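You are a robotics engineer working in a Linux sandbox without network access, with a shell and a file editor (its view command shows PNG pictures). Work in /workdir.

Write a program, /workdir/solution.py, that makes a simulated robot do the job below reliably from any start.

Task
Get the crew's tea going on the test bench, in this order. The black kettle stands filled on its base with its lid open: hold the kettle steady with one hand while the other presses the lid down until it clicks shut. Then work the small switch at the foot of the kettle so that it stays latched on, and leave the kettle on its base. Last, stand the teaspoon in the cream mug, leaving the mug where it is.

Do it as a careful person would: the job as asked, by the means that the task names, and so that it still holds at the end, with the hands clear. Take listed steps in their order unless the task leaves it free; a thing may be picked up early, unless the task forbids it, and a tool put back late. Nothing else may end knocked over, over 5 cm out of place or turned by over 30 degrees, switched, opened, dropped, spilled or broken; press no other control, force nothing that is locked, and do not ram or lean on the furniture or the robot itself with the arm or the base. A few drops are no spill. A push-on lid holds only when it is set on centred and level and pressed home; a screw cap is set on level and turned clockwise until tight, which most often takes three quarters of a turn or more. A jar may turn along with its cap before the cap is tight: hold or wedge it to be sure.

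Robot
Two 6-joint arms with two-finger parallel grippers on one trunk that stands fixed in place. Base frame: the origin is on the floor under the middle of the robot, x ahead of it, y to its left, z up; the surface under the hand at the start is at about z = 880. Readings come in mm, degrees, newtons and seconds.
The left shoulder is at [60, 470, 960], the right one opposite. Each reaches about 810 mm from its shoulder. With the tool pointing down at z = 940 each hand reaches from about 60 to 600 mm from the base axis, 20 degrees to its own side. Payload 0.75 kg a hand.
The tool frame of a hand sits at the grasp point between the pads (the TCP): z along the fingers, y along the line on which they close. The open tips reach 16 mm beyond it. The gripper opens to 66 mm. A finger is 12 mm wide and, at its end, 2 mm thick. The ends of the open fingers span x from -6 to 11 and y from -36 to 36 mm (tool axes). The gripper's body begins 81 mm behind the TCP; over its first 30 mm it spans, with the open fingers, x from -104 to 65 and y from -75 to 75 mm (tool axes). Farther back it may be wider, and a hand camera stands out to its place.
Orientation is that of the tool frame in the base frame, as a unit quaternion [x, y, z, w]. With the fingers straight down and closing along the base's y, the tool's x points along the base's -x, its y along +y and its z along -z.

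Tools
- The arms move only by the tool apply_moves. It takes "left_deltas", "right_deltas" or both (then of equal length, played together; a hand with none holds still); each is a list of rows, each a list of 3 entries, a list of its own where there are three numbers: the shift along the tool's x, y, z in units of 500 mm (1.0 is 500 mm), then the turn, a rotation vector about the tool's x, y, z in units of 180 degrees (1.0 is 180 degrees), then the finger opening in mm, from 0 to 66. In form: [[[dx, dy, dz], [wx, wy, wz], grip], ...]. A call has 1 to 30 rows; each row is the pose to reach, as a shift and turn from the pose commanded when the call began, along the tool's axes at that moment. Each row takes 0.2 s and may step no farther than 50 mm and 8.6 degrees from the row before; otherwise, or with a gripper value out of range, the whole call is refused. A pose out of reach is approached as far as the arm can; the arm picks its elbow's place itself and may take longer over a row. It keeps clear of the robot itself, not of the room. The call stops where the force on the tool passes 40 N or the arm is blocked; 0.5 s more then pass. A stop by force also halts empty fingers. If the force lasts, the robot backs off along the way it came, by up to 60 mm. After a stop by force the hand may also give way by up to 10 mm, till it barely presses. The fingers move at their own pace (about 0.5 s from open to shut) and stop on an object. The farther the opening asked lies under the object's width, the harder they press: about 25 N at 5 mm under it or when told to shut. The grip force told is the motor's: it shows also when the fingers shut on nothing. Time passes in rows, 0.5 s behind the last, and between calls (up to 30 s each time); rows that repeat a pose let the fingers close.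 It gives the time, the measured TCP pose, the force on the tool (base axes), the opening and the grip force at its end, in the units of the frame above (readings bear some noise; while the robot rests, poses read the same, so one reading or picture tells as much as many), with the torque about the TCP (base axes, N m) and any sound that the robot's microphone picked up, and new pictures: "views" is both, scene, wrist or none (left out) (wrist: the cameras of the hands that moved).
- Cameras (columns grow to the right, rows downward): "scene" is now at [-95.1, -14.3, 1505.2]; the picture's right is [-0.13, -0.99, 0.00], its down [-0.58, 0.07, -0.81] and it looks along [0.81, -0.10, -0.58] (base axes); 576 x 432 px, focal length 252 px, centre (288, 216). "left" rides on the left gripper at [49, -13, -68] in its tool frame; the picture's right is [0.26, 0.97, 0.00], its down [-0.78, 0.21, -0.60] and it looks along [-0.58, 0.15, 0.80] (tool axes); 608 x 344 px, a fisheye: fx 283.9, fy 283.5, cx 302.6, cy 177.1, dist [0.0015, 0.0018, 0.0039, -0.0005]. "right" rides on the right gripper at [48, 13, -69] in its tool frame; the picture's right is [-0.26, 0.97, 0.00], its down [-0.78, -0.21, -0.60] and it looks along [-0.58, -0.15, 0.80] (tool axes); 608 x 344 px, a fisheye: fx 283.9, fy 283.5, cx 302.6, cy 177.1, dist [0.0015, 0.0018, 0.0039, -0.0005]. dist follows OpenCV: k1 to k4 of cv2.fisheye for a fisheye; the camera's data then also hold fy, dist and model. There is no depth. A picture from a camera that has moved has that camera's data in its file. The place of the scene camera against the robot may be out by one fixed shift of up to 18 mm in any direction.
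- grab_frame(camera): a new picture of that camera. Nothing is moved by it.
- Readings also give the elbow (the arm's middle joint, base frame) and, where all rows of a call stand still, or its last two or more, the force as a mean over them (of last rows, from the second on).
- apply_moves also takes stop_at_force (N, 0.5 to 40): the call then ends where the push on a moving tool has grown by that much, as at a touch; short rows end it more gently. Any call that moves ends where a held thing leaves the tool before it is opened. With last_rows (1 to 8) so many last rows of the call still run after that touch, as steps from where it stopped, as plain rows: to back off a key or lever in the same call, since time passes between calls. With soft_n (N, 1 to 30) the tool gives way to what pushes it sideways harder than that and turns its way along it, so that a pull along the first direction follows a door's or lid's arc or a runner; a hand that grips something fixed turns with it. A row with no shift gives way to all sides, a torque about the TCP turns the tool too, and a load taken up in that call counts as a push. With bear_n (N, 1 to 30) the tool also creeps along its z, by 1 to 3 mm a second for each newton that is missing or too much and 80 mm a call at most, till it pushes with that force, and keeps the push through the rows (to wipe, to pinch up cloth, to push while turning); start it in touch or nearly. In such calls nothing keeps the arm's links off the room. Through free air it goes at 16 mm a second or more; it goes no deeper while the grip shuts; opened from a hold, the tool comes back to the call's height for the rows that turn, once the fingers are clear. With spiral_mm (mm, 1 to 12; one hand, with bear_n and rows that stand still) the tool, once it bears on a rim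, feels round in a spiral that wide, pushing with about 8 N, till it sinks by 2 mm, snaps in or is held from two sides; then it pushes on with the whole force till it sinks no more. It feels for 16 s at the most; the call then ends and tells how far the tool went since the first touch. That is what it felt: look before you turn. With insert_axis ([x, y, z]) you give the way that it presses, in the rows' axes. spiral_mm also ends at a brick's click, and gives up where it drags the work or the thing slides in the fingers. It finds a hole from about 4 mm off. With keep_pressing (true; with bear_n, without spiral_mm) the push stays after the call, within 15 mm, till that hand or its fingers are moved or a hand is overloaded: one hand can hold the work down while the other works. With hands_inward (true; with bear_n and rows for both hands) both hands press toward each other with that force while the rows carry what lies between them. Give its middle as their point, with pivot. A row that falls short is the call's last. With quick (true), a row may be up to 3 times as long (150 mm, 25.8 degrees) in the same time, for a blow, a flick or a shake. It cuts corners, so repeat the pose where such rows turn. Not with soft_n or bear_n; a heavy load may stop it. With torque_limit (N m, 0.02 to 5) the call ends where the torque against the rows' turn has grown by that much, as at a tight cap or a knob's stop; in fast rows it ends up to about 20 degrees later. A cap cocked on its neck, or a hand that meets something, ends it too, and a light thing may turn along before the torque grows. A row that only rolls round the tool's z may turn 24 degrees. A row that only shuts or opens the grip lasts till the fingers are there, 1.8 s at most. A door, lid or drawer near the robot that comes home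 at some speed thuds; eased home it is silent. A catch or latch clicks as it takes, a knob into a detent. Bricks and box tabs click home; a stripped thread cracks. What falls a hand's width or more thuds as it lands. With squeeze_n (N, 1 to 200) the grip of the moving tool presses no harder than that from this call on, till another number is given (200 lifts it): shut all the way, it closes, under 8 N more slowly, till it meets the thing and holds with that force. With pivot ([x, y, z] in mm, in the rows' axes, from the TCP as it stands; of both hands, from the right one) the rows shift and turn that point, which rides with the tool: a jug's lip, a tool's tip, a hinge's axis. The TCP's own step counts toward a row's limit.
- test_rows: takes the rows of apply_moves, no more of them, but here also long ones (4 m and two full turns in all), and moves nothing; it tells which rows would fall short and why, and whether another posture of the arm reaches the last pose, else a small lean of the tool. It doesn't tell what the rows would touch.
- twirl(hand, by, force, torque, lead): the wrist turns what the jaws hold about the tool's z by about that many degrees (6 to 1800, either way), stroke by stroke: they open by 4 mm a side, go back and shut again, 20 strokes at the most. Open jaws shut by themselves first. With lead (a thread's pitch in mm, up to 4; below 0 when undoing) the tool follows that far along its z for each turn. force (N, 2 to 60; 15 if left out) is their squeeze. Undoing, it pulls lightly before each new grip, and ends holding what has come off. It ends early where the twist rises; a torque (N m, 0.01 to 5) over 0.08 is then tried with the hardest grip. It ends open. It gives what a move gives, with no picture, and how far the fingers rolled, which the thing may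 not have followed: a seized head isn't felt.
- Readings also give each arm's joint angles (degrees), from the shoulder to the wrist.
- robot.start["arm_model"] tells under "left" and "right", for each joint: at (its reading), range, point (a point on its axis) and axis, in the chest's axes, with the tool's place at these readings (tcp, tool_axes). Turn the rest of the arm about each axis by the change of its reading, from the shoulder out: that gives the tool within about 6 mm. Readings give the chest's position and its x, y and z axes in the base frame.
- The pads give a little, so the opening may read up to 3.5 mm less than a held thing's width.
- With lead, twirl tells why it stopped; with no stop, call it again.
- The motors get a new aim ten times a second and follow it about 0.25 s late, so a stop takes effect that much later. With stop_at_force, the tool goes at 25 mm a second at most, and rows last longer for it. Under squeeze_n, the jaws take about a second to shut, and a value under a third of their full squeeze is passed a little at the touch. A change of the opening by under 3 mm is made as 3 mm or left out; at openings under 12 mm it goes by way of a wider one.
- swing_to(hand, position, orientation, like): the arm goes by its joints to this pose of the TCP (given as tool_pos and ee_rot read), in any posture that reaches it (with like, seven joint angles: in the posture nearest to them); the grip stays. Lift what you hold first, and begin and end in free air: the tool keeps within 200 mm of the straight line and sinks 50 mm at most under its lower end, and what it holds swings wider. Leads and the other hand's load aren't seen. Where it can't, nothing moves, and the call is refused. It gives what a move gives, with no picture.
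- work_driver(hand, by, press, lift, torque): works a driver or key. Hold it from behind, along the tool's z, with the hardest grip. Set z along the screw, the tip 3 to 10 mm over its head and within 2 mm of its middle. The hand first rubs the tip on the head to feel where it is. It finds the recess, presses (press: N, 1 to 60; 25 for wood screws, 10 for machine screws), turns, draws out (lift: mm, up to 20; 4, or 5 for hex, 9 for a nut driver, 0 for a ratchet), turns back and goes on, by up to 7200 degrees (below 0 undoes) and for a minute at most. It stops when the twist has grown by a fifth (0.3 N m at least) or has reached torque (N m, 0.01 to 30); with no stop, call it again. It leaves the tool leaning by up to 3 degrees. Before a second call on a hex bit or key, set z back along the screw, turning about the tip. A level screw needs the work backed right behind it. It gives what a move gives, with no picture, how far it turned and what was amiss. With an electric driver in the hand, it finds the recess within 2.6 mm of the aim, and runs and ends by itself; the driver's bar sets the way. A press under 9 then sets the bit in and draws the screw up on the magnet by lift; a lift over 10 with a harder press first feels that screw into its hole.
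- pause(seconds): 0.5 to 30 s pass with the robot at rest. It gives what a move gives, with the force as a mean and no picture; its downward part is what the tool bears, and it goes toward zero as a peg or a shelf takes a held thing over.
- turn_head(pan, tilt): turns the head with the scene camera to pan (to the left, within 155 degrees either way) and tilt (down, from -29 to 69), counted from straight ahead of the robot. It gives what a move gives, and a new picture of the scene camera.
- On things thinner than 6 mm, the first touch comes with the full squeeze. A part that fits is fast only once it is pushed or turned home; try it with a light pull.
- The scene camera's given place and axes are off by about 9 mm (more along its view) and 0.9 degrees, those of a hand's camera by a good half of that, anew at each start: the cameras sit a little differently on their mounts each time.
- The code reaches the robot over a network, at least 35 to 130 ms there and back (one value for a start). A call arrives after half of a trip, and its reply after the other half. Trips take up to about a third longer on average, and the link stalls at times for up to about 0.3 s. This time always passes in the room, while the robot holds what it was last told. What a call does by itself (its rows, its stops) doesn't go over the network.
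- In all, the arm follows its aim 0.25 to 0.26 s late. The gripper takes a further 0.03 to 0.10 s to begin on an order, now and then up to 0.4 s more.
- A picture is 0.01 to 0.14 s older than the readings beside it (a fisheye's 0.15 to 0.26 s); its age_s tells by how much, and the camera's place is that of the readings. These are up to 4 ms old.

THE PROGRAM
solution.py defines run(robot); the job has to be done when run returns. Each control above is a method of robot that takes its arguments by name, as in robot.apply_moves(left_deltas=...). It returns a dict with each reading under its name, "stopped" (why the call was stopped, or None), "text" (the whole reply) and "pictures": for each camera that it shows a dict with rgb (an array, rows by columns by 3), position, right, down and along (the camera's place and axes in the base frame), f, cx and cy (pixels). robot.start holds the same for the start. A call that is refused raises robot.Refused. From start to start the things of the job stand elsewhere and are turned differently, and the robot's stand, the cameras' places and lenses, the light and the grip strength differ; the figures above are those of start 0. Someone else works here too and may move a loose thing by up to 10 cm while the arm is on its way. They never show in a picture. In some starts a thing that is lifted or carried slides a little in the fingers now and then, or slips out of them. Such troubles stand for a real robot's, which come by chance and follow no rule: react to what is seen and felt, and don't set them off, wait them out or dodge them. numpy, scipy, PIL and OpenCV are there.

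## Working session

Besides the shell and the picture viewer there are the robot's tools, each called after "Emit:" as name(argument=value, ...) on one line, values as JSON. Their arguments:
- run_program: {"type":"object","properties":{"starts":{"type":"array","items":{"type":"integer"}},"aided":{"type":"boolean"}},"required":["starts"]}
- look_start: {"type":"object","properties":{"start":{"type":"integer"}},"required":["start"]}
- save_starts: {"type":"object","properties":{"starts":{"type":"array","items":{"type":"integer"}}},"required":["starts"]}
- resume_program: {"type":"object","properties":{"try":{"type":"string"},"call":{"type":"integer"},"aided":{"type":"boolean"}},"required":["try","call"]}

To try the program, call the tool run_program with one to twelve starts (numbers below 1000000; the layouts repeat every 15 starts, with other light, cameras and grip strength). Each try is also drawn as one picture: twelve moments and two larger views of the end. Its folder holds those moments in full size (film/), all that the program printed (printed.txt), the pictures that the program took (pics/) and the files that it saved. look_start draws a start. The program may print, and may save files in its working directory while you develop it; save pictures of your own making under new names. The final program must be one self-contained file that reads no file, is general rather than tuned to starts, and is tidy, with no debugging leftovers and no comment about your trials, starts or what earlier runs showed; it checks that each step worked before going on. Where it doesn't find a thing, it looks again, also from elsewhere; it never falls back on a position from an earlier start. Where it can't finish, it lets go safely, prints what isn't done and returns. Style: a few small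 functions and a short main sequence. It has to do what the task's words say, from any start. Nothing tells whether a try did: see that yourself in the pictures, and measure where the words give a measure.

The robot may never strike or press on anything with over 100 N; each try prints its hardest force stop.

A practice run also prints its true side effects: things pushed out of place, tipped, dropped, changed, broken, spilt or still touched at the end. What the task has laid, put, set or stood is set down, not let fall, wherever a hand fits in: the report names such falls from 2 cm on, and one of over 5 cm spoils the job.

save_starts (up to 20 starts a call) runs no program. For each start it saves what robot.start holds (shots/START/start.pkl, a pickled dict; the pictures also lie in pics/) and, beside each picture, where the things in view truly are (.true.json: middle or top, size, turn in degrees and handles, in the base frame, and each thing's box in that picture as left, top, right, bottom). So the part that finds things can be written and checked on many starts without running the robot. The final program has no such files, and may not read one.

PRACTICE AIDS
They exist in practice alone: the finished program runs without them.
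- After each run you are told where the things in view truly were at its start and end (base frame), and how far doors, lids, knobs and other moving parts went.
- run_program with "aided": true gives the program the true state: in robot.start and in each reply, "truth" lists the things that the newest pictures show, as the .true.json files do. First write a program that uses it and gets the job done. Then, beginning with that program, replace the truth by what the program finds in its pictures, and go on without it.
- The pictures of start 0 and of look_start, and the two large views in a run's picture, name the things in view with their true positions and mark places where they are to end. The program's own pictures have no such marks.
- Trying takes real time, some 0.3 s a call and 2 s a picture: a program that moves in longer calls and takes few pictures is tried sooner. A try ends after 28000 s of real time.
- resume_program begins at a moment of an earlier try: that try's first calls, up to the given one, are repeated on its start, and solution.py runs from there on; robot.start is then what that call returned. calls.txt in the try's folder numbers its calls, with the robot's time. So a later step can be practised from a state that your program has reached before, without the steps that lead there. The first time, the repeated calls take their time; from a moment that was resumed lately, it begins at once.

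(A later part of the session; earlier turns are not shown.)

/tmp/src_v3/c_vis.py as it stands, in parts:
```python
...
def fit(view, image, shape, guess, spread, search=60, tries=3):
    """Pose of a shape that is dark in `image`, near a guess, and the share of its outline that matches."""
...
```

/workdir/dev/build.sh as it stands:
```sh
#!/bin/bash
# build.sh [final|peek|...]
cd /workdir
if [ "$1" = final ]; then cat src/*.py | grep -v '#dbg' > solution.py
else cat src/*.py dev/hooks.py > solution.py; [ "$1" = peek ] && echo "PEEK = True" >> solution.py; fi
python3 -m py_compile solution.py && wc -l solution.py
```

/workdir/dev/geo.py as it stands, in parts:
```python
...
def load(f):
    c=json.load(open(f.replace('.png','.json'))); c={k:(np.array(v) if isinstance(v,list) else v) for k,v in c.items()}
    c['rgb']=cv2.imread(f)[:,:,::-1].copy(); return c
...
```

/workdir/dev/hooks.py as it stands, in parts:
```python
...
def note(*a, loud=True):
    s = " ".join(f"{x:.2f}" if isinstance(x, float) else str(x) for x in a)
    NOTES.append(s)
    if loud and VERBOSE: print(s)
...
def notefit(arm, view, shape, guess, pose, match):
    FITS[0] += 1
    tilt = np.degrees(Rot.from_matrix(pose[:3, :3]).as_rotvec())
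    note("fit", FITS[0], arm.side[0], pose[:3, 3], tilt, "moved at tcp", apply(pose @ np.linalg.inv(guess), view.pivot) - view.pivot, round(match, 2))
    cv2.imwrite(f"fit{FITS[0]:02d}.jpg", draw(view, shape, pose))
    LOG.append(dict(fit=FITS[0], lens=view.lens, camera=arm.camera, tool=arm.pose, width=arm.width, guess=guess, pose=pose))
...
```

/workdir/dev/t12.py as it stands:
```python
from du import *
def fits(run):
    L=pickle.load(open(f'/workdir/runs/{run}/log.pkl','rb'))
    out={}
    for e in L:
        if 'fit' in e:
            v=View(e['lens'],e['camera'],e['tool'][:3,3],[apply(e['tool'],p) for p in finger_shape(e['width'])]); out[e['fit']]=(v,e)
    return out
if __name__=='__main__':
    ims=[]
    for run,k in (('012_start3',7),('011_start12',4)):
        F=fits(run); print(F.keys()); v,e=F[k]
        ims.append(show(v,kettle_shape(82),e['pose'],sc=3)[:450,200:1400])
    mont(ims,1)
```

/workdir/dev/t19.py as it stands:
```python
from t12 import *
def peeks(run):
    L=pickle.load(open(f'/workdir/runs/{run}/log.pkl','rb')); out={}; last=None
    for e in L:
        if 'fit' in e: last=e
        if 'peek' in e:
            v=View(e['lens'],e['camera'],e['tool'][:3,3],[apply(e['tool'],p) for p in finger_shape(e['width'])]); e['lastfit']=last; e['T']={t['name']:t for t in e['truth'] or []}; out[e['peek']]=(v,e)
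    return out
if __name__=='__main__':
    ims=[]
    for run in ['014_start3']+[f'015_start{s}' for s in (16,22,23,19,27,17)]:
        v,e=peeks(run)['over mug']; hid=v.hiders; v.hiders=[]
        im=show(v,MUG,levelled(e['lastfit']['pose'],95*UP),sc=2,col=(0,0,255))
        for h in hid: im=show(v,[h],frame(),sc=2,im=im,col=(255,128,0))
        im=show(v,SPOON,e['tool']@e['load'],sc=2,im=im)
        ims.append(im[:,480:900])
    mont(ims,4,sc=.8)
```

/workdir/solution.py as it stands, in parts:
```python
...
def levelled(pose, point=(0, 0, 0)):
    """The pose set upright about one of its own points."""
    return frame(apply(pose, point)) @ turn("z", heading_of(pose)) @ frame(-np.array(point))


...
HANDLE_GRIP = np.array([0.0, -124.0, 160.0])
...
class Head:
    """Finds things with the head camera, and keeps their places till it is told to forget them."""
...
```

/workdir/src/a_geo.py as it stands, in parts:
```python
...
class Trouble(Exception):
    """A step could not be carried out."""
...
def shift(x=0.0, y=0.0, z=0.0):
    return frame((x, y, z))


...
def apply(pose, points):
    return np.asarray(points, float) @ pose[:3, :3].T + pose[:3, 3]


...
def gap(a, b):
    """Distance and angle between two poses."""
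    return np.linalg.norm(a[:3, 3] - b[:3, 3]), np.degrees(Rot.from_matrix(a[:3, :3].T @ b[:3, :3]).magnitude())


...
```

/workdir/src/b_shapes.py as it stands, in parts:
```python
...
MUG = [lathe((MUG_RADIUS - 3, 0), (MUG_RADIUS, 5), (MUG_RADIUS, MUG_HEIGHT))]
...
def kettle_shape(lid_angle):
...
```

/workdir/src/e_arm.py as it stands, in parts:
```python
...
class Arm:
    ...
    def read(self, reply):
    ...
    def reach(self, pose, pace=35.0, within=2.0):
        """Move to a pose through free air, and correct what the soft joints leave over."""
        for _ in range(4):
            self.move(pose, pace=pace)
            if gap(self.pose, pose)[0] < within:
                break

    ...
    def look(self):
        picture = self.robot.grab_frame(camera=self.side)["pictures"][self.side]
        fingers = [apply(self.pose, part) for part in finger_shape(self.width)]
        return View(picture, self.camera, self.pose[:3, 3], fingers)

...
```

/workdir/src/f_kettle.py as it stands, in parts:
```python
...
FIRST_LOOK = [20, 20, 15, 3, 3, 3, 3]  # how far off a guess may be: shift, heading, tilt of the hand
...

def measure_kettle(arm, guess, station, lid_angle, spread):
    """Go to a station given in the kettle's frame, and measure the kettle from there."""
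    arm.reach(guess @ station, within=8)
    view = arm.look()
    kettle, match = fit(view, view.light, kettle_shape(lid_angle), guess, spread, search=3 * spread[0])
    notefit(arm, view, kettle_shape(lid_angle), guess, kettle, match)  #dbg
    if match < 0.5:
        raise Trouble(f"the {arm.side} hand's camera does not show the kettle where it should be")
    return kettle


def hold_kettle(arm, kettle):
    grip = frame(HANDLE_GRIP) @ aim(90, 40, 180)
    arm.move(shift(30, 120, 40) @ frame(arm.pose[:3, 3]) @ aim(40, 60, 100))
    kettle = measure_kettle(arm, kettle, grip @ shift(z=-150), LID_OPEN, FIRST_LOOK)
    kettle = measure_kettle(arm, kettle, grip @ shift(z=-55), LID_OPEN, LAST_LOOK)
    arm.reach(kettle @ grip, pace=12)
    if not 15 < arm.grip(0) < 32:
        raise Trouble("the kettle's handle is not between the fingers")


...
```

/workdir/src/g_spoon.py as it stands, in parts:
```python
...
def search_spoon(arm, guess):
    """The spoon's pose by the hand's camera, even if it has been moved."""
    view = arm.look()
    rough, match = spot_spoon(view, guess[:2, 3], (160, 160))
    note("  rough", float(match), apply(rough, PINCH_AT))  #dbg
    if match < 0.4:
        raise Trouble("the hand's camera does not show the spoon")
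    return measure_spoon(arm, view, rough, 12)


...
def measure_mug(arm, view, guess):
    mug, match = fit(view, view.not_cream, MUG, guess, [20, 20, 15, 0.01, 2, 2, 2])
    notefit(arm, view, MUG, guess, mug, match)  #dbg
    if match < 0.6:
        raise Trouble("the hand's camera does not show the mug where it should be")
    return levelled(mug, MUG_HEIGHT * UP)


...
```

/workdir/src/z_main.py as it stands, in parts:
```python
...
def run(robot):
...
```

```bash
cd /workdir/dev; cat > t38.py <<'E'
from t19 import *
import os
from multiprocessing import Pool
def job(run):
    F=fits(run); txt=open(f'/workdir/runs/{run}/notes.txt').read(); rng=np.random.default_rng(int(run[9:]))
    m=re.findall(r'standing plans[^\n]*\n(?:[^\n]*\n)*?fit (\d+)',txt); o=[]
    for n,k in {'hold':1,'knob':3,'switch':6,'mug':int(m[0])}.items():
        v,e=F[k]; shape=MUG if n=='mug' else kettle_shape(0 if n=='switch' else 82); img=v.not_cream if n=='mug' else v.light
        sp=[20, 20, 15, 0.01, 2, 2, 2] if n=='mug' else FIRST_LOOK; r=[]
        for d in (0,55,80):
            a=rng.uniform(0,6.28); g=e['guess'] if d==0 else shift(*(e['pose']-e['guess'])[:2,3]+d*np.array([np.cos(a),np.sin(a)]))@e['guess']
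            for S in (60,90):
                t=time.time(); p,s=fit(v,img,shape,g,sp,S); c=[0,0,90]
                r.append(f"{int(np.linalg.norm(apply(p,c)-apply(e['pose'],c)))}/{s:.1f}")
            r.append('|')
        o.append((n,' '.join(r),round(time.time()-t,1)))
    return o
if __name__=='__main__':
    res=sum(Pool(2).map(job,[r for r in sorted(os.listdir('/workdir/runs')) if r[:3]=='023']),[])
    for r in sorted(res): print(*r)
E
OMP_NUM_THREADS=1 python3 t38.py
```

```text
hold 0/1.0 0/1.0 | 0/1.0 0/1.0 | 0/0.8 0/0.8 | 0.4
hold 0/1.0 0/1.0 | 0/1.0 0/1.0 | 0/1.0 0/1.0 | 0.3
hold 0/1.0 0/1.0 | 0/1.0 0/1.0 | 13/0.9 0/1.0 | 0.3
hold 0/1.0 0/1.0 | 0/1.0 0/1.0 | 14/0.9 11/0.9 | 0.3
hold 0/1.0 0/1.0 | 0/1.0 0/1.0 | 14/0.9 14/0.9 | 0.3
hold 0/1.0 0/1.0 | 0/1.0 0/1.0 | 6/0.7 0/1.0 | 0.4
hold 0/1.0 0/1.0 | 26/0.8 26/0.8 | 35/0.7 27/0.8 | 0.3
hold 0/1.0 0/1.0 | 3/0.8 3/0.8 | 4/0.7 0/1.0 | 0.4
knob 0/0.8 0/0.8 | 0/0.8 0/0.9 | 18/0.5 18/0.5 | 0.4
knob 0/0.8 0/0.8 | 13/0.7 13/0.7 | 25/0.6 25/0.6 | 0.4
knob 0/0.9 0/0.9 | 19/0.7 19/0.7 | 11/0.7 11/0.7 | 0.4
knob 0/0.9 0/0.9 | 3/0.9 3/0.9 | 4/0.9 4/0.9 | 0.4
knob 0/0.9 0/0.9 | 32/0.7 32/0.7 | 42/0.5 0/0.9 | 0.5
knob 0/0.9 0/0.9 | 4/0.9 14/0.5 | 3/0.8 3/0.8 | 0.4
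knob 0/0.9 0/0.9 | 4/0.9 4/0.9 | 110/0.4 131/0.5 | 0.4
knob 0/0.9 0/0.9 | 4/0.9 4/0.9 | 20/0.6 20/0.6 | 0.4
mug 0/0.8 0/0.8 | 0/0.8 0/0.8 | 73/0.5 0/0.9 | 0.1
mug 0/0.8 0/0.8 | 13/0.8 13/0.8 | 1/0.9 1/0.9 | 0.2
mug 0/0.9 0/0.9 | 0/0.8 61/0.5 | 0/0.9 0/0.9 | 0.2
mug 0/0.9 0/0.9 | 0/0.9 0/0.9 | 0/0.9 0/0.9 | 0.1
mug 0/0.9 0/0.9 | 0/0.9 0/0.9 | 2/0.9 2/0.9 | 0.2
mug 0/0.9 0/0.9 | 0/0.9 0/0.9 | 61/0.5 0/0.9 | 0.2
mug 0/0.9 0/0.9 | 15/0.7 15/0.7 | 99/0.4 1/0.9 | 0.1
mug 0/1.0 0/1.0 | 3/1.0 3/1.0 | 3/1.0 3/1.0 | 0.1
switch 0/0.8 0/0.8 | 20/0.6 20/0.7 | 72/0.2 13/0.5 | 0.4
switch 0/1.0 0/1.0 | 0/1.0 0/1.0 | 14/0.5 10/0.8 | 0.4
switch 0/1.0 0/1.0 | 1/1.0 2/1.0 | 38/0.5 2/1.0 | 0.4
switch 0/1.0 0/1.0 | 16/0.9 16/0.9 | 65/0.7 65/0.7 | 0.3
switch 0/1.0 0/1.0 | 17/0.9 19/0.8 | 85/0.3 18/0.5 | 0.4
switch 0/1.0 0/1.0 | 20/0.6 15/0.8 | 40/0.3 16/0.4 | 0.4
switch 0/1.0 0/1.0 | 34/0.7 45/0.4 | 75/0.3 43/0.8 | 0.4
switch 0/1.0 0/1.0 | 34/0.8 34/0.8 | 27/0.6 22/0.8 | 0.4
```

```bash
cd /workdir && python3 - <<'E'
p='src/f_kettle.py'; s=open(p).read()
old=s[s.index('def measure_kettle'):s.index('def hold_kettle')]
new='''def measure_kettle(arm, kettle, station, lid_angle, spread):
    """Measure the kettle from a station given in its own frame, and again while the result surprises."""
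    for _ in range(4):
        guess = kettle
        arm.reach(guess @ station, within=8)
        view = arm.look()
        kettle, match = fit(view, view.light, kettle_shape(lid_angle), guess, spread, search=4.5 * spread[0])
        notefit(arm, view, kettle_shape(lid_angle), guess, kettle, match)  #dbg
        if match < 0.55:
            break
        if gap(guess @ station, kettle @ station)[0] < 2.3 * spread[0]:
            return kettle
        note("RELOOK")  #dbg
    raise Trouble(f"the {arm.side} hand's camera does not show the kettle where it should be")


'''
s=s.replace(old,new)
open(p,'w').write(s)
p='src/g_spoon.py'; s=open(p).read()
s=s.replace('''    if match < 0.4:
''','''    if match < (0.25 if gap(rough, guess)[0] < 50 else 0.4):
''')
s=s.replace('''[20, 20, 15, 0.01, 2, 2, 2])''','''[20, 20, 15, 0.01, 2, 2, 2], search=90, tries=4)''')
open(p,'w').write(s)
E
cd dev; python3 - <<'E'
from t19 import *
import os
R={}
for run in [r for r in sorted(os.listdir('/workdir/runs')) if r[:3]>='019' and r[:3]!='020']:
    F=fits(run)
    for k in range(1,8):
        v,e=F[k]; R.setdefault(k,[]).append(int(np.linalg.norm(apply(e['pose']@np.linalg.inv(e['guess']),v.pivot)-v.pivot)))
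for k in R: print(k,sorted(R[k])[-10:])
E
```

```text
1 [14, 14, 15, 16, 17, 18, 20, 25, 28, 29]
2 [4, 4, 5, 6, 6, 6, 7, 8, 8, 9]
3 [18, 18, 18, 18, 20, 20, 21, 21, 25, 26]
4 [3, 5, 6, 6, 8, 10, 11, 11, 13, 14]
5 [3, 3, 3, 3, 4, 4, 4, 5, 6, 6]
6 [18, 20, 20, 21, 23, 24, 26, 27, 30, 41]
7 [4, 4, 5, 5, 8, 8, 8, 9, 11, 19]
```

```bash
cd /workdir && cat > dev/fault.py <<'E'

_search = Head.search
_done = set()
def search(self, name):
    pose = _search(self, name)
    if name in _done: return pose
    _done.add(name)
    rng = np.random.default_rng(int(abs(self.robot.start["pictures"]["scene"]["position"][0]) * 1000) + len(name))
    a = rng.uniform(0, 6.28); d = 90 * np.array([np.cos(a), np.sin(a)])
    note("FAULT", name, d)
    return shift(*d) @ pose
Head.search = search
E
dev/build.sh; cat dev/fault.py >> solution.py
```

```text
1016 solution.py
```

Emit:
run_program(starts=[62,71,72], aided=true)

```text
start 62: the program ran to its end; ended at 159 s after 91 calls; force stops 0; side effects: none; picture: runs/024_start62/film.png
truly, at the start (base frame, mm): kettle middle [470.0, 69.0, 994.0], turned -90.0 degrees; kettle lid middle [471.0, 47.0, 1152.0], turned to 81.7 degrees (shut 0.0, open 82.0); kettle switch middle [373.0, 45.0, 918.0], turned to 0.0 degrees (shut 0.0, open 14.0); teaspoon middle [356.0, -170.0, 887.0], turned -34.0 degrees; mug middle [504.0, -247.0, 927.0], turned 19.0 degrees; heat gun middle [649.0, 414.0, 908.0], turned -90.0 degrees
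truly, at the end (base frame, mm): kettle middle [472.0, 69.0, 994.0], turned -90.0 degrees; kettle lid middle [473.0, 97.0, 1095.0], turned to -0.0 degrees (shut 0.0, open 82.0); kettle switch middle [377.0, 45.0, 909.0], turned to 14.0 degrees (shut 0.0, open 14.0); teaspoon middle [492.0, -227.0, 953.0], turned -89.0 degrees; mug middle [504.0, -247.0, 927.0], turned 19.0 degrees; chain link middle [664.0, -431.0, 890.0], turned to 0.0 degrees (shut -50.0, open 50.0); chain link middle [667.0, -415.0, 890.0], turned to -0.0 degrees (shut -50.0, open 50.0); fairing fastener middle [640.0, -264.0, 886.0], turned -62.0 degrees; fairing fastener middle [700.0, -252.0, 886.0], turned -76.0 degrees; sample cup middle [740.0, -530.0, 903.0], turned -90.0 degrees; brake fluid bottle middle [710.0, -630.0, 954.0], turned -90.0 degrees; fairing fastener middle [760.0, -240.0, 886.0], turned -90.0 degrees; heat gun trigger middle [628.0, 444.0, 907.0], slid to -0.0 (shut 0.0, open 4.0); heat gun middle [649.0, 414.0, 908.0], turned -90.0 degrees; ride height shim middle [595.0, -40.0, 883.0], turned -90.0 degrees; used brake pad middle [671.0, -80.0, 883.0], turned -102.0 degrees
truly, parts that move: kettle lid turns from 0 (shut) to 82 (open) degrees: 81.7 at the start, -0 to 81.8 on the way, -0 at the end; kettle switch turns from 0 (shut) to 14 (open) degrees: 0 at the start, 0 to 14 on the way, 14 at the end; chain link turns from -50 (shut) to 50 (open) degrees: -0 at the start, -0 to -0 on the way, -0 at the end; chain link turns from -50 (shut) to 50 (open) degrees: -0 at the start, -0 to -0 on the way, -0 at the end; chain link turns from -50 (shut) to 50 (open) degrees: 0 at the start, 0 to 0 on the way, 0 at the end; heat gun trigger slides from 0 (shut) to 4 (open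) mm: -0 at the start, -0 to -0 on the way, -0 at the end; download button slides from 0 (shut) to 4 (open) mm: -0 at the start, -0 to -0 on the way, -0 at the end; gauge power switch turns from 0 (shut) to 90 (open) degrees: 0 at the start, 0 to 0 on the way, 0 at the end
the right hand's camera does not show the kettle where it should be
The lid is shut, the kettle was switched on and the spoon stands in the mug.

start 71: the program ran to its end; ended at 200 s after 107 calls; force stops 0; side effects: none; picture: runs/024_start71/film.png
truly, at the start (base frame, mm): kettle middle [470.0, 69.0, 994.0], turned -90.0 degrees; kettle lid middle [471.0, 47.0, 1152.0], turned to 81.7 degrees (shut 0.0, open 82.0); kettle switch middle [373.0, 45.0, 918.0], turned to 0.0 degrees (shut 0.0, open 14.0); teaspoon middle [360.0, -71.0, 887.0], turned 2.0 degrees; mug middle [500.0, -240.0, 927.0], turned -44.0 degrees; heat gun middle [649.0, 414.0, 908.0], turned -90.0 degrees
truly, at the end (base frame, mm): kettle middle [472.0, 71.0, 994.0], turned -90.0 degrees; kettle lid middle [472.0, 99.0, 1095.0], turned to -0.0 degrees (shut 0.0, open 82.0); kettle switch middle [376.0, 48.0, 909.0], turned to 14.0 degrees (shut 0.0, open 14.0); teaspoon middle [500.0, -211.0, 950.0], turned -111.0 degrees; mug middle [500.0, -240.0, 927.0], turned -44.0 degrees; fairing fastener middle [640.0, -264.0, 886.0], turned -62.0 degrees; chain link middle [667.0, -415.0, 890.0], turned to -0.0 degrees (shut -50.0, open 50.0); chain link middle [664.0, -431.0, 890.0], turned to 0.0 degrees (shut -50.0, open 50.0); fairing fastener middle [700.0, -252.0, 886.0], turned -76.0 degrees; lid middle [710.0, -630.0, 1023.0], turned -90.0 degrees; sample cup middle [740.0, -530.0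, 903.0], turned -90.0 degrees; fairing fastener middle [760.0, -240.0, 886.0], turned -90.0 degrees; brake fluid bottle middle [710.0, -630.0, 954.0], turned -90.0 degrees; heat gun trigger middle [628.0, 444.0, 907.0], slid to -0.0 (shut 0.0, open 4.0); heat gun middle [649.0, 414.0, 908.0], turned -90.0 degrees; ride height shim middle [595.0, -40.0, 883.0], turned -90.0 degrees
truly, parts that move: kettle lid turns from 0 (shut) to 82 (open) degrees: 81.7 at the start, -0 to 82 on the way, -0 at the end; kettle switch turns from 0 (shut) to 14 (open) degrees: 0 at the start, 0 to 14 on the way, 14 at the end; download button slides from 0 (shut) to 4 (open) mm: -0 at the start, -0 to -0 on the way, -0 at the end; chain link turns from -50 (shut) to 50 (open) degrees: -0 at the start, -0 to -0 on the way, -0 at the end; heat gun trigger slides from 0 (shut) to 4 (open) mm: -0 at the start, -0 to -0 on the way, -0 at the end; rivet press lever turns from 0 (shut) to 80 (open) degrees: -0 at the start, -0 to -0 on the way, -0 at the end; chain breaker handle turns from 0 (shut) to 1080 (open) degrees: 0 at the start, 0 to 0 on the way, 0 at the end; chain link turns from -50 (shut) to 50 (open) degrees: -0 at the start, -0 to -0 on the way, -0 at the end
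the left hand's camera does not show the kettle where it should be
the right hand's camera does not show the kettle where it should be
The lid is shut, the kettle was switched on and the spoon stands in the mug.

start 72: the program ran to its end; ended at 204 s after 109 calls; force stops 0; side effects: none; picture: runs/024_start72/film.png
truly, at the start (base frame, mm): kettle middle [370.0, 19.0, 994.0], turned -90.0 degrees; kettle lid middle [371.0, -3.0, 1152.0], turned to 81.7 degrees (shut 0.0, open 82.0); kettle switch middle [273.0, -5.0, 918.0], turned to 0.0 degrees (shut 0.0, open 14.0); teaspoon middle [274.0, -247.0, 887.0], turned -62.0 degrees; mug middle [481.0, -160.0, 927.0], turned 179.0 degrees; heat gun trigger middle [528.0, 394.0, 907.0], slid to -0.0 (shut 0.0, open 4.0); heat gun middle [549.0, 364.0, 908.0], turned -90.0 degrees; chain link middle [564.0, -481.0, 890.0], turned to 0.0 degrees (shut -50.0, open 50.0); piston middle [510.0, 650.0, 902.0], turned -90.0 degrees; chain link middle [567.0, -465.0, 890.0], turned to -0.0 degrees (shut -50.0, open 50.0); chain offcut middle [572.0, -442.0, 890.0], turned -101.0 degrees; chain link middle [576.0, -419.0, 890.0], turned to -0.0 degrees (shut -50.0, open 50.0); lid middle [610.0, -680.0, 1023.0], turned -90.0 degrees; fairing fastener middle [540.0, -314.0, 886.0], turned -62.0 degrees; sleeved sensor adaptor middle [595.0, 565.0, 886.0], turned -86.0 degrees; brake fluid bottle middle [610.0, -680.0, 954.0], turned -90.0 degrees
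truly, at the end (base frame, mm): kettle middle [375.0, 22.0, 994.0], turned -90.0 degrees; kettle lid middle [376.0, 50.0, 1095.0], turned to -0.0 degrees (shut 0.0, open 82.0); kettle switch middle [280.0, -1.0, 909.0], turned to 14.0 degrees (shut 0.0, open 14.0); teaspoon middle [506.0, -135.0, 953.0], turned -93.0 degrees; mug middle [481.0, -160.0, 927.0], turned 179.0 degrees; fairing fastener middle [540.0, -314.0, 886.0], turned -62.0 degrees; fairing fastener middle [600.0, -302.0, 886.0], turned -76.0 degrees; chain link middle [576.0, -419.0, 890.0], turned to -0.0 degrees (shut -50.0, open 50.0); chain offcut middle [572.0, -442.0, 890.0], turned -101.0 degrees; used brake pad middle [571.0, -130.0, 883.0], turned -102.0 degrees; fairing fastener middle [660.0, -290.0, 886.0], turned -90.0 degrees; ride height shim middle [495.0, -90.0, 883.0], turned -90.0 degrees; chain link middle [567.0, -465.0, 890.0], turned to -0.0 degrees (shut -50.0, open 50.0); chain link middle [635.0, -419.0, 890.0], turned to 0.0 degrees (shut -50.0, open 50.0); chain link middle [564.0, -481.0, 890.0], turned to 0.0 degrees (shut -50.0, open 50.0); chain offcut middle [639.0, -442.0, 890.0], turned -81.0 degrees
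truly, parts that move: kettle lid turns from 0 (shut) to 82 (open) degrees: 81.7 at the start, -0 to 82 on the way, -0 at the end; kettle switch turns from 0 (shut) to 14 (open) degrees: 0 at the start, 0 to 14 on the way, 14 at the end; heat gun trigger slides from 0 (shut) to 4 (open) mm: -0 at the start, -0 to -0 on the way, -0 at the end; chain link turns from -50 (shut) to 50 (open) degrees: 0 at the start, 0 to 0 on the way, 0 at the end; chain link turns from -50 (shut) to 50 (open) degrees: -0 at the start, -0 to -0 on the way, -0 at the end; chain link turns from -50 (shut) to 50 (open) degrees: -0 at the start, -0 to -0 on the way, -0 at the end; chain link turns from -50 (shut) to 50 (open) degrees: 0 at the start, 0 to 0 on the way, 0 at the end; chain link turns from -50 (shut) to 50 (open) degrees: -0 at the start, -0 to -0 on the way, -0 at the end
the left hand's camera does not show the kettle where it should be
the right hand's camera does not show the kettle where it should be
The lid is shut, the kettle was switched on and the spoon stands in the mug.
```

```bash
cd /workdir/runs; for s in 62 71 72; do echo == $s; grep -E "^(FAULT|fit|TROUBLE|AGAIN|RELOOK|  rough|  !!)" 024_start$s/notes.txt | sed -E 's/\[[^]]*\] \[[^]]*\] moved at tcp//' | cut -c1-60 | tr '\n' ';'; echo; done
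```

```text
== 62
FAULT open kettle [-87.8 -19.9];fit 1 r  [60.7 36.5 -5.4] 1.00;RELOOK;fit 2 r  [21.1  0.6  5.3] 0.99;fit 3 r  [-2.6 -1.5 -0.4] 0.97;fit 4 l  [53.6 37.9 -3.1] 0.67;RELOOK;fit 5 l  [25.4 -0.1  1.8] 0.89;fit 6 l  [ 1.5 -0.7 -1.4] 0.80;fit 7 l  [-1.8  1.6  0.1] 0.89;  !! left 46.40 click None;FAULT kettle [14.  88.9];FAULT mug [-61.6 -65.6];FAULT spoon [83.5 33.7];fit 8 r  [  3.3 -40.7  -9.1] 0.40;TROUBLE the right hand's camera does not show the kettle whe;fit 9 r  [-3.7 24.2 -6.1] 1.00;fit 10 r  [-1.8 -2.3  3.5] 0.98;  !! right 115.20 click None;  rough 0.61 [ 324.1 -147.2  880. ];fit 11 r  [-0.4  1.4  0.3] 1.00;fit 12 r  [-3.3  0.1  0.7] 0.87;fit 13 r  [-1.   0.1  0.8] 0.86;fit 14 r  [ 3.  15.4  4.8] 0.83;fit 15 r  [ 0.6 -2.6 -0.3] 0.77;fit 16 r  [-0.5 -9.8 -6.8] 0.97;
== 71
FAULT open kettle [-72.8  52.9];fit 1 r  [ 34.8 -28.1  -2.7] 0.72;fit 2 r  [ 18.5 -14.4   1.1] 0.88;RELOOK;fit 3 r  [ 2.2 -2.6 -1.2] 0.96;fit 4 l  [ 29.9 -14.   18.9] 0.46;TROUBLE the left hand's camera does not show the kettle wher;fit 5 r  [ -6.5   3.1 -11.4] 1.00;fit 6 r  [-2.   2.9  4.9] 0.96;fit 7 l  [ -1.5   6.3 -13.9] 0.89;fit 8 l  [4.3 3.4 3. ] 0.80;fit 9 l  [-0.5 -2.1  2.4] 0.90;  !! left 85.90 click None;FAULT kettle [67.7 59.3];FAULT mug [ 44.8 -78. ];FAULT spoon [-51.9 -73.5];fit 10 r  [-26.  -60.3 -45.6] 0.34;TROUBLE the right hand's camera does not show the kettle whe;fit 11 r  [ 1.9 12.1 11.6] 0.99;fit 12 r  [-5.4 -0.  -6.3] 0.97;  !! right 155.30 click None;  rough 0.79 [344.1 -72.2 880. ];fit 13 r  [-14.1   1.5  -0.1] 0.93;fit 14 r  [-7.5  0.7  0.9] 0.91;fit 15 r  [-3.5  1.   1.8] 0.84;fit 16 r  [-15.2  -0.8  -6.3] 0.76;fit 17 r  [-1.8  1.3  2. ] 0.80;fit 18 r  [-5.   7.4 -1.1] 0.94;
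== 72
FAULT open kettle [-46.7  77. ];fit 1 r  [ 26.9 -67.    3.8] 0.99;RELOOK;fit 2 r  [ 3.7 -2.   0.4] 0.99;fit 3 r  [-1.  -1.9 -1.5] 0.96;fit 4 l  [ -7.3 -53.5   6.8] 0.54;TROUBLE the left hand's camera does not show the kettle wher;fit 5 r  [-15.3  11.    4.3] 0.98;fit 6 r  [-2. -4.  0.] 0.98;fit 7 l  [-22.4   4.7  -4.4] 0.87;fit 8 l  [ 7.4  2.  -2.1] 0.84;fit 9 l  [-1.   1.   3.6] 0.85;  !! left 88.10 click None;FAULT kettle [-13.5  89. ];FAULT mug [-82.2  36.6];FAULT spoon [ 76.4 -47.5];fit 10 r  [ 22.4 -60.9  -8.5] 0.50;TROUBLE the right hand's camera does not show the kettle whe;fit 11 r  [-17.1  21.7   7.6] 0.98;fit 12 r  [ 1.7 -0.9  2.6] 0.89;  !! right 160.10 click None;  rough 0.57 [ 254.  -205.2  880. ];fit 13 r  [0.9 0.1 0.2] 0.96;fit 14 r  [ 1.3 -3.4  0.3] 0.88;fit 15 r  [ 0.9 -0.7  0.6] 0.86;fit 16 r  [-11.6   8.5  12.5] 0.74;fit 17 r  [ 1.3 -1.8 -0.9] 0.70;fit 18 r  [ -1.5 -10.2  -6.5] 0.89;
```

```bash
cd /workdir/dev; python3 - <<'E'
from t19 import *
import os
a=[];b=[]
for run in [r for r in sorted(os.listdir('/workdir/runs')) if '019'<=r[:3]<'024' and r[:3]!='020']:
    F=fits(run); k=[0,-40,290]
    t=apply(F[3][1]['pose'],k); a.append(int(np.linalg.norm(apply(F[3][1]['guess'],k)-t))); b.append(int(np.linalg.norm(apply(levelled(F[2][1]['pose'],HANDLE_GRIP),k)-t)))
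print(sorted(a),sorted(b))
E
cd ..; sed -i 's/if name in _done: return pose/if name in _done or "kettle" in name: return pose/' dev/fault.py; dev/build.sh; cat dev/fault.py >> solution.py
```

```text
[7, 12, 14, 19, 20, 21, 23, 23, 23, 24, 24, 24, 25, 25, 26, 27, 27, 27, 31] [5, 8, 9, 10, 11, 20, 20, 21, 21, 22, 22, 23, 23, 24, 24, 25, 26, 27, 28]
1016 solution.py
```

Emit:
run_program(starts=[63,75,87], aided=true)

```text
start 63: the program ran to its end; ended at 137 s after 80 calls; force stops 0; side effects: none; picture: runs/025_start63/film.png
truly, at the start (base frame, mm): kettle middle [520.0, 19.0, 994.0], turned -90.0 degrees; kettle lid middle [521.0, -3.0, 1152.0], turned to 81.7 degrees (shut 0.0, open 82.0); kettle switch middle [423.0, -5.0, 918.0], turned to 0.0 degrees (shut 0.0, open 14.0); teaspoon middle [386.0, -207.0, 887.0], turned -64.0 degrees; mug middle [547.0, -329.0, 927.0], turned -82.0 degrees
truly, at the end (base frame, mm): kettle middle [521.0, 19.0, 994.0], turned -89.0 degrees; kettle lid middle [521.0, 47.0, 1095.0], turned to -0.0 degrees (shut 0.0, open 82.0); kettle switch middle [425.0, -6.0, 909.0], turned to 14.0 degrees (shut 0.0, open 14.0); teaspoon middle [556.0, -290.0, 951.0], turned -98.0 degrees; mug middle [547.0, -329.0, 927.0], turned -82.0 degrees; chain link middle [714.0, -481.0, 890.0], turned to 0.0 degrees (shut -50.0, open 50.0); chain offcut middle [722.0, -442.0, 890.0], turned -101.0 degrees; chain link middle [726.0, -419.0, 890.0], turned to -0.0 degrees (shut -50.0, open 50.0); fairing fastener middle [690.0, -314.0, 886.0], turned -62.0 degrees; lid middle [760.0, -680.0, 1023.0], turned -90.0 degrees; chain offcut middle [789.0, -442.0, 890.0], turned -81.0 degrees; chain link middle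 [795.0, -481.0, 890.0], turned to -0.0 degrees (shut -50.0, open 50.0); fairing fastener middle [750.0, -302.0, 886.0], turned -76.0 degrees; sample cup middle [790.0, -580.0, 903.0], turned -90.0 degrees; brake fluid bottle middle [760.0, -680.0, 954.0], turned -90.0 degrees; fairing fastener middle [810.0, -290.0, 886.0], turned -90.0 degrees
truly, parts that move: kettle lid turns from 0 (shut) to 82 (open) degrees: 81.7 at the start, -0 to 81.9 on the way, -0 at the end; kettle switch turns from 0 (shut) to 14 (open) degrees: 0 at the start, 0 to 14 on the way, 14 at the end; chain link turns from -50 (shut) to 50 (open) degrees: -0 at the start, -0 to -0 on the way, -0 at the end; gauge power switch turns from 0 (shut) to 90 (open) degrees: 0 at the start, 0 to 0 on the way, 0 at the end; chain link turns from -50 (shut) to 50 (open) degrees: -0 at the start, -0 to -0 on the way, -0 at the end; chain link turns from -50 (shut) to 50 (open) degrees: 0 at the start, 0 to 0 on the way, 0 at the end; chain link turns from -50 (shut) to 50 (open) degrees: -0 at the start, -0 to -0 on the way, -0 at the end; chain link turns from -50 (shut) to 50 (open) degrees: -0 at the start, -0 to -0 on the way, -0 at the end
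The lid is shut, the kettle was switched on and the spoon stands in the mug.

start 75: the program ran to its end; ended at 149 s after 89 calls; force stops 0; side effects: none; picture: runs/025_start75/film.png
truly, at the start (base frame, mm): kettle middle [420.0, 69.0, 994.0], turned -90.0 degrees; kettle lid middle [421.0, 47.0, 1152.0], turned to 81.7 degrees (shut 0.0, open 82.0); kettle switch middle [323.0, 45.0, 918.0], turned to 0.0 degrees (shut 0.0, open 14.0); teaspoon middle [413.0, -152.0, 887.0], turned -23.0 degrees; mug middle [367.0, -311.0, 927.0], turned -53.0 degrees; heat gun middle [599.0, 414.0, 908.0], turned -90.0 degrees; lid middle [660.0, -630.0, 1023.0], turned -90.0 degrees; chain link middle [614.0, -431.0, 890.0], turned to 0.0 degrees (shut -50.0, open 50.0); chain link middle [617.0, -415.0, 890.0], turned to -0.0 degrees (shut -50.0, open 50.0); chain offcut middle [622.0, -392.0, 890.0], turned -101.0 degrees; piston middle [560.0, 700.0, 902.0], turned -90.0 degrees; chain link middle [626.0, -369.0, 890.0], turned to -0.0 degrees (shut -50.0, open 50.0); brake fluid bottle middle [660.0, -630.0, 954.0], turned -90.0 degrees
truly, at the end (base frame, mm): kettle middle [420.0, 71.0, 994.0], turned -89.0 degrees; kettle lid middle [420.0, 99.0, 1095.0], turned to -0.0 degrees (shut 0.0, open 82.0); kettle switch middle [325.0, 47.0, 909.0], turned to 14.0 degrees (shut 0.0, open 14.0); teaspoon middle [355.0, -271.0, 954.0], turned -98.0 degrees; mug middle [367.0, -311.0, 927.0], turned -53.0 degrees; chain offcut middle [622.0, -392.0, 890.0], turned -101.0 degrees; heat gun middle [599.0, 414.0, 908.0], turned -90.0 degrees; chain link middle [626.0, -369.0, 890.0], turned to -0.0 degrees (shut -50.0, open 50.0); fairing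 fastener middle [590.0, -264.0, 886.0], turned -62.0 degrees; lid middle [660.0, -630.0, 1023.0], turned -90.0 degrees; piston middle [560.0, 700.0, 902.0], turned -90.0 degrees; chain link middle [685.0, -369.0, 890.0], turned to 0.0 degrees (shut -50.0, open 50.0); chain offcut middle [689.0, -392.0, 890.0], turned -81.0 degrees; fairing fastener middle [650.0, -252.0, 886.0], turned -76.0 degrees; chain link middle [692.0, -415.0, 890.0], turned to 0.0 degrees (shut -50.0, open 50.0); chain link middle [695.0, -431.0, 890.0], turned to -0.0 degrees (shut -50.0, open 50.0)
truly, parts that move: kettle lid turns from 0 (shut) to 82 (open) degrees: 81.7 at the start, -0 to 81.8 on the way, -0 at the end; kettle switch turns from 0 (shut) to 14 (open) degrees: 0 at the start, 0 to 14 on the way, 14 at the end; chain link turns from -50 (shut) to 50 (open) degrees: 0 at the start, 0 to 0 on the way, 0 at the end; chain link turns from -50 (shut) to 50 (open) degrees: -0 at the start, -0 to -0 on the way, -0 at the end; chain link turns from -50 (shut) to 50 (open) degrees: -0 at the start, -0 to -0 on the way, -0 at the end; chain link turns from -50 (shut) to 50 (open) degrees: -0 at the start, -0 to -0 on the way, 0 at the end; heat gun trigger slides from 0 (shut) to 4 (open) mm: -0 at the start, -0 to -0 on the way, -0 at the end; gauge power switch turns from 0 (shut) to 90 (open) degrees: 0 at the start, 0 to 0 on the way, 0 at the end
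the hand's camera does not show the spoon
The lid is shut, the kettle was switched on and the spoon stands in the mug.

start 87: the program ran to its end; ended at 162 s after 88 calls; force stops 0; side effects: none; picture: runs/025_start87/film.png
truly, at the start (base frame, mm): kettle middle [370.0, 19.0, 994.0], turned -90.0 degrees; kettle lid middle [371.0, -3.0, 1152.0], turned to 81.7 degrees (shut 0.0, open 82.0); kettle switch middle [273.0, -5.0, 918.0], turned to 0.0 degrees (shut 0.0, open 14.0); teaspoon middle [274.0, -247.0, 887.0], turned -62.0 degrees; mug middle [481.0, -160.0, 927.0], turned 179.0 degrees; heat gun trigger middle [528.0, 394.0, 907.0], slid to -0.0 (shut 0.0, open 4.0); heat gun middle [549.0, 364.0, 908.0], turned -90.0 degrees; chain link middle [564.0, -481.0, 890.0], turned to 0.0 degrees (shut -50.0, open 50.0); piston middle [510.0, 650.0, 902.0], turned -90.0 degrees; chain link middle [567.0, -465.0, 890.0], turned to -0.0 degrees (shut -50.0, open 50.0); chain offcut middle [572.0, -442.0, 890.0], turned -101.0 degrees; chain link middle [576.0, -419.0, 890.0], turned to -0.0 degrees (shut -50.0, open 50.0); lid middle [610.0, -680.0, 1023.0], turned -90.0 degrees; fairing fastener middle [540.0, -314.0, 886.0], turned -62.0 degrees; sleeved sensor adaptor middle [595.0, 565.0, 886.0], turned -86.0 degrees; brake fluid bottle middle [610.0, -680.0, 954.0], turned -90.0 degrees
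truly, at the end (base frame, mm): kettle middle [373.0, 22.0, 994.0], turned -92.0 degrees; kettle lid middle [374.0, 50.0, 1095.0], turned to -0.0 degrees (shut 0.0, open 82.0); kettle switch middle [277.0, 1.0, 909.0], turned to 14.0 degrees (shut 0.0, open 14.0); teaspoon middle [505.0, -135.0, 953.0], turned -94.0 degrees; mug middle [481.0, -160.0, 927.0], turned 179.0 degrees; fairing fastener middle [540.0, -314.0, 886.0], turned -62.0 degrees; fairing fastener middle [600.0, -302.0, 886.0], turned -76.0 degrees; chain link middle [576.0, -419.0, 890.0], turned to -0.0 degrees (shut -50.0, open 50.0); chain offcut middle [572.0, -442.0, 890.0], turned -101.0 degrees; used brake pad middle [571.0, -130.0, 883.0], turned -102.0 degrees; fairing fastener middle [660.0, -290.0, 886.0], turned -90.0 degrees; chain link middle [567.0, -465.0, 890.0], turned to -0.0 degrees (shut -50.0, open 50.0); ride height shim middle [495.0, -90.0, 883.0], turned -90.0 degrees; chain link middle [564.0, -481.0, 890.0], turned to 0.0 degrees (shut -50.0, open 50.0); chain link middle [642.0, -465.0, 890.0], turned to 0.0 degrees (shut -50.0, open 50.0); brake pad middle [651.0, -120.0, 884.0], turned -85.0 degrees
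truly, parts that move: kettle lid turns from 0 (shut) to 82 (open) degrees: 81.7 at the start, -0 to 82 on the way, -0 at the end; kettle switch turns from 0 (shut) to 14 (open) degrees: 0 at the start, 0 to 14 on the way, 14 at the end; heat gun trigger slides from 0 (shut) to 4 (open) mm: -0 at the start, -0 to -0 on the way, -0 at the end; chain link turns from -50 (shut) to 50 (open) degrees: 0 at the start, 0 to 0 on the way, 0 at the end; chain link turns from -50 (shut) to 50 (open) degrees: -0 at the start, -0 to -0 on the way, -0 at the end; chain link turns from -50 (shut) to 50 (open) degrees: -0 at the start, -0 to -0 on the way, -0 at the end; chain link turns from -50 (shut) to 50 (open) degrees: 0 at the start, 0 to 0 on the way, 0 at the end; download button slides from 0 (shut) to 4 (open) mm: -0 at the start, -0 to -0 on the way, -0 at the end
the hand's camera does not show the mug where it should be
The lid is shut, the kettle was switched on and the spoon stands in the mug.
```

```bash
cd /workdir; cat dev/e5.py | head -30; for s in 105 109 110; do grep -n "" runs/023_start$s/calls.txt | awk '$2>105 && $2<116' | cut -d: -f2- | tr '\n' ';'; echo; done; python3 - <<'E'
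import pickle
for s in (105,109,110):
    L=pickle.load(open(f'/workdir/runs/023_start{s}/log.pkl','rb'))
    R=[e for e in L if 'clock' in e]
    i=[k for k,e in enumerate(R) if e.get('stopped')][0]
    for e in R[i-2:i+1]: print(s,e['clock'],e['right_tool_pos'],e['right_grip_width'],e['right_gripper_force'],e.get('heard'))
E
```

```text
def T(arm):
    t=[x for x in arm.robot.grab_frame(camera="right").get("truth",[]) if x["name"]=="teaspoon"]
    return (np.array(t[0]["centre"],int).tolist(),t[0]["yaw"],t[0]["tilt"]) if t else None
def run(robot):
    global PINCH_AT
    left, arm = Arm(robot, "left"), Arm(robot, "right"); head = Head(robot, (left, arm))
    kettle, mug, spoon = head.find("open kettle"), head.find("mug"), head.find("spoon")
    out=[]
    try:
      for rep in range(2):
        for name,squeezes,up in VARIANTS:
            arm.opening=OPEN
            grasp, above = plan_pinch(arm, spoon, kettle, mug)
            arm.follow(arched(arm.joints, above)); spoon=search_spoon(arm,spoon)
            arm.reach(spoon @ grasp @ shift(z=-55), within=8)
            spoon = measure_spoon(arm, arm.look(), spoon, 36)
            arm.opening = 38
            arm.reach(shift(z=13) @ spoon @ grasp, pace=18, within=6)
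            pose = measure_spoon(arm, arm.look(), spoon, 24) @ grasp
            arm.opening = 24
            arm.move(shift(z=6) @ pose, pace=5)
            pressed = arm.press([shift(z=z) @ pose for z in range(2, -24, -4)], lambda lag: lag > 3)
            arm.send([np.linalg.inv(pressed) @ arm.pose] * 2)
            if up: arm.move(shift(z=up)@arm.pose)
            p0=arm.pose; t0=T(arm); f=arm.last["right_contact_force"] if "right_contact_force" in arm.last else None; ws=[]
            for q in squeezes: ws+=[arm.grip(0,q),T(arm)[2]]
            d=apply(np.linalg.inv(p0),arm.pose[:3,3]); p1=arm.pose
            try:
                arm.move(shift(z=60)@arm.pose,pace=20); arm.send([frame()]*10); t2=T(arm); w2=arm.width
62 106.1 s apply_moves;63 107.3 s apply_moves;64 108.3 s apply_moves;65 109.2 s apply_moves;66 111.5 s apply_moves;67 112.5 s apply_moves;68 114.1 s apply_moves;
60 105.4 s apply_moves;61 106.6 s apply_moves;62 107.8 s apply_moves;63 109.0 s apply_moves;64 110.0 s apply_moves;65 111.1 s apply_moves;66 113.6 s apply_moves;67 114.6 s apply_moves;
59 106.1 s apply_moves;60 106.2 s grab_frame;61 107.8 s apply_moves;62 108.9 s apply_moves;63 110.1 s apply_moves;64 111.0 s apply_moves;65 112.0 s apply_moves;66 114.3 s apply_moves;67 115.3 s apply_moves;
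105 108.3 [378.7, -146.1, 894.6] 24.7 1.0 None
105 109.2 [379.7, -146.9, 894.6] 7.2 21.7 None
105 111.5 [379.3, -146.7, 959.3] 0.0 17.3 None
109 110.0 [304.0, -191.1, 896.0] 23.3 0.1 None
109 111.1 [304.9, -190.6, 895.8] 6.3 27.0 None
109 113.6 [304.1, -191.4, 966.1] 0.0 19.8 None
110 111.0 [254.7, -222.4, 899.6] 23.2 0.1 None
110 112.0 [255.3, -222.5, 899.1] 6.7 32.7 None
110 114.3 [255.3, -223.0, 974.0] 0.0 23.5 None
```

```bash
cd /workdir; cat > dev/e6.py <<'E'

def run(robot):
    def T(r):
        t=[x for x in r.get("truth",[]) if x["name"]=="teaspoon"]
        return (np.array(t[0]["centre"],int).tolist(),t[0]["yaw"],t[0]["tilt"]) if t else None
    r=robot.grab_frame(camera="right"); print(T(r))
    R=Rot.from_quat(robot.start["right_ee_rot"]).as_matrix()
    for i in range(10):
        r=robot.apply_moves(right_deltas=[[(R.T@[0,0,12]/500).tolist(),[0,0,0],0]],views="wrist")
        print(r["clock"],r["right_tool_pos"][2],r["right_grip_width"],r["right_gripper_force"],T(r),r["stopped"] and "STOP")
E
dev/build.sh; cat dev/e6.py >> solution.py
```

```text
1016 solution.py
```

Emit:
resume_program(try="023_start109", call=65, aided=true)

```text
start 109: the program ran to its end; ended at 120 s after 11 calls; force stops 0; side effects: none; picture: runs/026_start109/film.png
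truly, at the start (base frame, mm): kettle middle [370.0, 69.0, 994.0], turned -90.0 degrees; kettle lid middle [371.0, 47.0, 1152.0], turned to 81.7 degrees (shut 0.0, open 82.0); kettle switch middle [273.0, 45.0, 918.0], turned to 0.0 degrees (shut 0.0, open 14.0); teaspoon middle [310.0, -215.0, 887.0], turned -70.0 degrees; mug middle [411.0, -138.0, 927.0], turned -95.0 degrees; heat gun trigger middle [528.0, 444.0, 907.0], slid to -0.0 (shut 0.0, open 4.0); heat gun middle [549.0, 414.0, 908.0], turned -90.0 degrees; lid middle [610.0, -630.0, 1023.0], turned -90.0 degrees; chain link middle [564.0, -431.0, 890.0], turned to 0.0 degrees (shut -50.0, open 50.0); chain link middle [567.0, -415.0, 890.0], turned to -0.0 degrees (shut -50.0, open 50.0); chain offcut middle [572.0, -392.0, 890.0], turned -101.0 degrees; chain link middle [576.0, -369.0, 890.0], turned to -0.0 degrees (shut -50.0, open 50.0); piston middle [510.0, 700.0, 902.0], turned -90.0 degrees; brake fluid bottle middle [610.0, -630.0, 954.0], turned -90.0 degrees; tool battery pack middle [580.0, 290.0, 911.0], turned -86.0 degrees; fairing fastener middle [540.0, -264.0, 886.0], turned -62.0 degrees
truly, at the end (base frame, mm): kettle middle [373.0, 70.0, 994.0], turned -89.0 degrees; kettle lid middle [373.0, 98.0, 1095.0], turned to -0.0 degrees (shut 0.0, open 82.0); kettle switch middle [278.0, 45.0, 909.0], turned to 14.0 degrees (shut 0.0, open 14.0); teaspoon middle [310.0, -212.0, 887.0], turned -72.0 degrees; mug middle [411.0, -138.0, 927.0], turned -95.0 degrees; fairing fastener middle [540.0, -264.0, 886.0], turned -62.0 degrees; ride height shim middle [495.0, -40.0, 883.0], turned -90.0 degrees; used brake pad middle [571.0, -80.0, 883.0], turned -102.0 degrees; fairing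 fastener middle [600.0, -252.0, 886.0], turned -76.0 degrees; kettle base middle [370.0, 100.0, 891.0], turned -90.0 degrees; chain link middle [576.0, -369.0, 890.0], turned to -0.0 degrees (shut -50.0, open 50.0); heat gun trigger middle [528.0, 444.0, 907.0], slid to -0.0 (shut 0.0, open 4.0); heat gun middle [549.0, 414.0, 908.0], turned -90.0 degrees; chain offcut middle [572.0, -392.0, 890.0], turned -101.0 degrees; fairing fastener middle [660.0, -240.0, 886.0], turned -90.0 degrees; data logger middle [560.0, 70.0, 919.0], turned -82.0 degrees
truly, parts that move: kettle lid turns from 0 (shut) to 82 (open) degrees: 81.7 at the start, 0 to 82 on the way, -0 at the end; kettle switch turns from 0 (shut) to 14 (open) degrees: 0 at the start, 0 to 14 on the way, 14 at the end; heat gun trigger slides from 0 (shut) to 4 (open) mm: -0 at the start, -0 to -0 on the way, -0 at the end; chain link turns from -50 (shut) to 50 (open) degrees: 0 at the start, 0 to 0 on the way, 0 at the end; chain link turns from -50 (shut) to 50 (open) degrees: -0 at the start, -0 to -0 on the way, -0 at the end; chain link turns from -50 (shut) to 50 (open) degrees: -0 at the start, -0 to -0 on the way, -0 at the end; chain link turns from -50 (shut) to 50 (open) degrees: -0 at the start, -0 to -0 on the way, -0 at the end; gauge power switch turns from 0 (shut) to 90 (open) degrees: 0 at the start, 0 to 0 on the way, 0 at the end
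([313, -214, 887], -70.0, 9)
112.0 896.1 6.3 26.5 ([309, -218, 888], -70.0, 8) None
112.8 900.6 6.3 27.1 ([307, -220, 892], -70.0, 6) None
113.6 912.5 6.3 26.7 ([308, -220, 904], -70.0, 6) None
114.5 924.8 8.0 0.0 ([307, -217, 901], -70.0, 19) None
115.6 927.3 0.0 19.6 ([310, -212, 887], -72.0, 13) STOP
116.4 930.0 0.0 19.8 ([310, -212, 887], -72.0, 13) None
117.2 940.3 0.0 20.0 ([310, -212, 887], -72.0, 13) None
118.0 952.1 0.0 19.4 ([310, -212, 887], -72.0, 13) None
118.9 964.9 0.0 19.7 ([310, -212, 887], -72.0, 13) None
119.7 975.5 0.0 19.4 ([310, -212, 887], -72.0, 13) None
```

Emit:
save_starts(starts=[500,501,502,503,504,505,506,507,508,509,510,511,512,513,514,515,516,517,518,519])

```text
shots/500: start.pkl, pics/000_scene.true.json, pics/000_right.true.json, pics/000_left.true.json
shots/501: start.pkl, pics/000_scene.true.json, pics/000_right.true.json, pics/000_left.true.json
shots/502: start.pkl, pics/000_scene.true.json, pics/000_right.true.json, pics/000_left.true.json
shots/503: start.pkl, pics/000_scene.true.json, pics/000_right.true.json, pics/000_left.true.json
shots/504: start.pkl, pics/000_scene.true.json, pics/000_right.true.json, pics/000_left.true.json
shots/505: start.pkl, pics/000_scene.true.json, pics/000_right.true.json, pics/000_left.true.json
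shots/506: start.pkl, pics/000_scene.true.json, pics/000_right.true.json, pics/000_left.true.json
shots/507: start.pkl, pics/000_scene.true.json, pics/000_right.true.json, pics/000_left.true.json
shots/508: start.pkl, pics/000_scene.true.json, pics/000_right.true.json, pics/000_left.true.json
shots/509: start.pkl, pics/000_scene.true.json, pics/000_right.true.json, pics/000_left.true.json
shots/510: start.pkl, pics/000_scene.true.json, pics/000_right.true.json, pics/000_left.true.json
shots/511: start.pkl, pics/000_scene.true.json, pics/000_right.true.json, pics/000_left.true.json
shots/512: start.pkl, pics/000_scene.true.json, pics/000_right.true.json, pics/000_left.true.json
shots/513: start.pkl, pics/000_scene.true.json, pics/000_right.true.json, pics/000_left.true.json
shots/514: start.pkl, pics/000_scene.true.json, pics/000_right.true.json, pics/000_left.true.json
shots/515: start.pkl, pics/000_scene.true.json, pics/000_right.true.json, pics/000_left.true.json
shots/516: start.pkl, pics/000_scene.true.json, pics/000_right.true.json, pics/000_left.true.json
shots/517: start.pkl, pics/000_scene.true.json, pics/000_right.true.json, pics/000_left.true.json
shots/518: start.pkl, pics/000_scene.true.json, pics/000_right.true.json, pics/000_left.true.json
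shots/519: start.pkl, pics/000_scene.true.json, pics/000_right.true.json, pics/000_left.true.json
```

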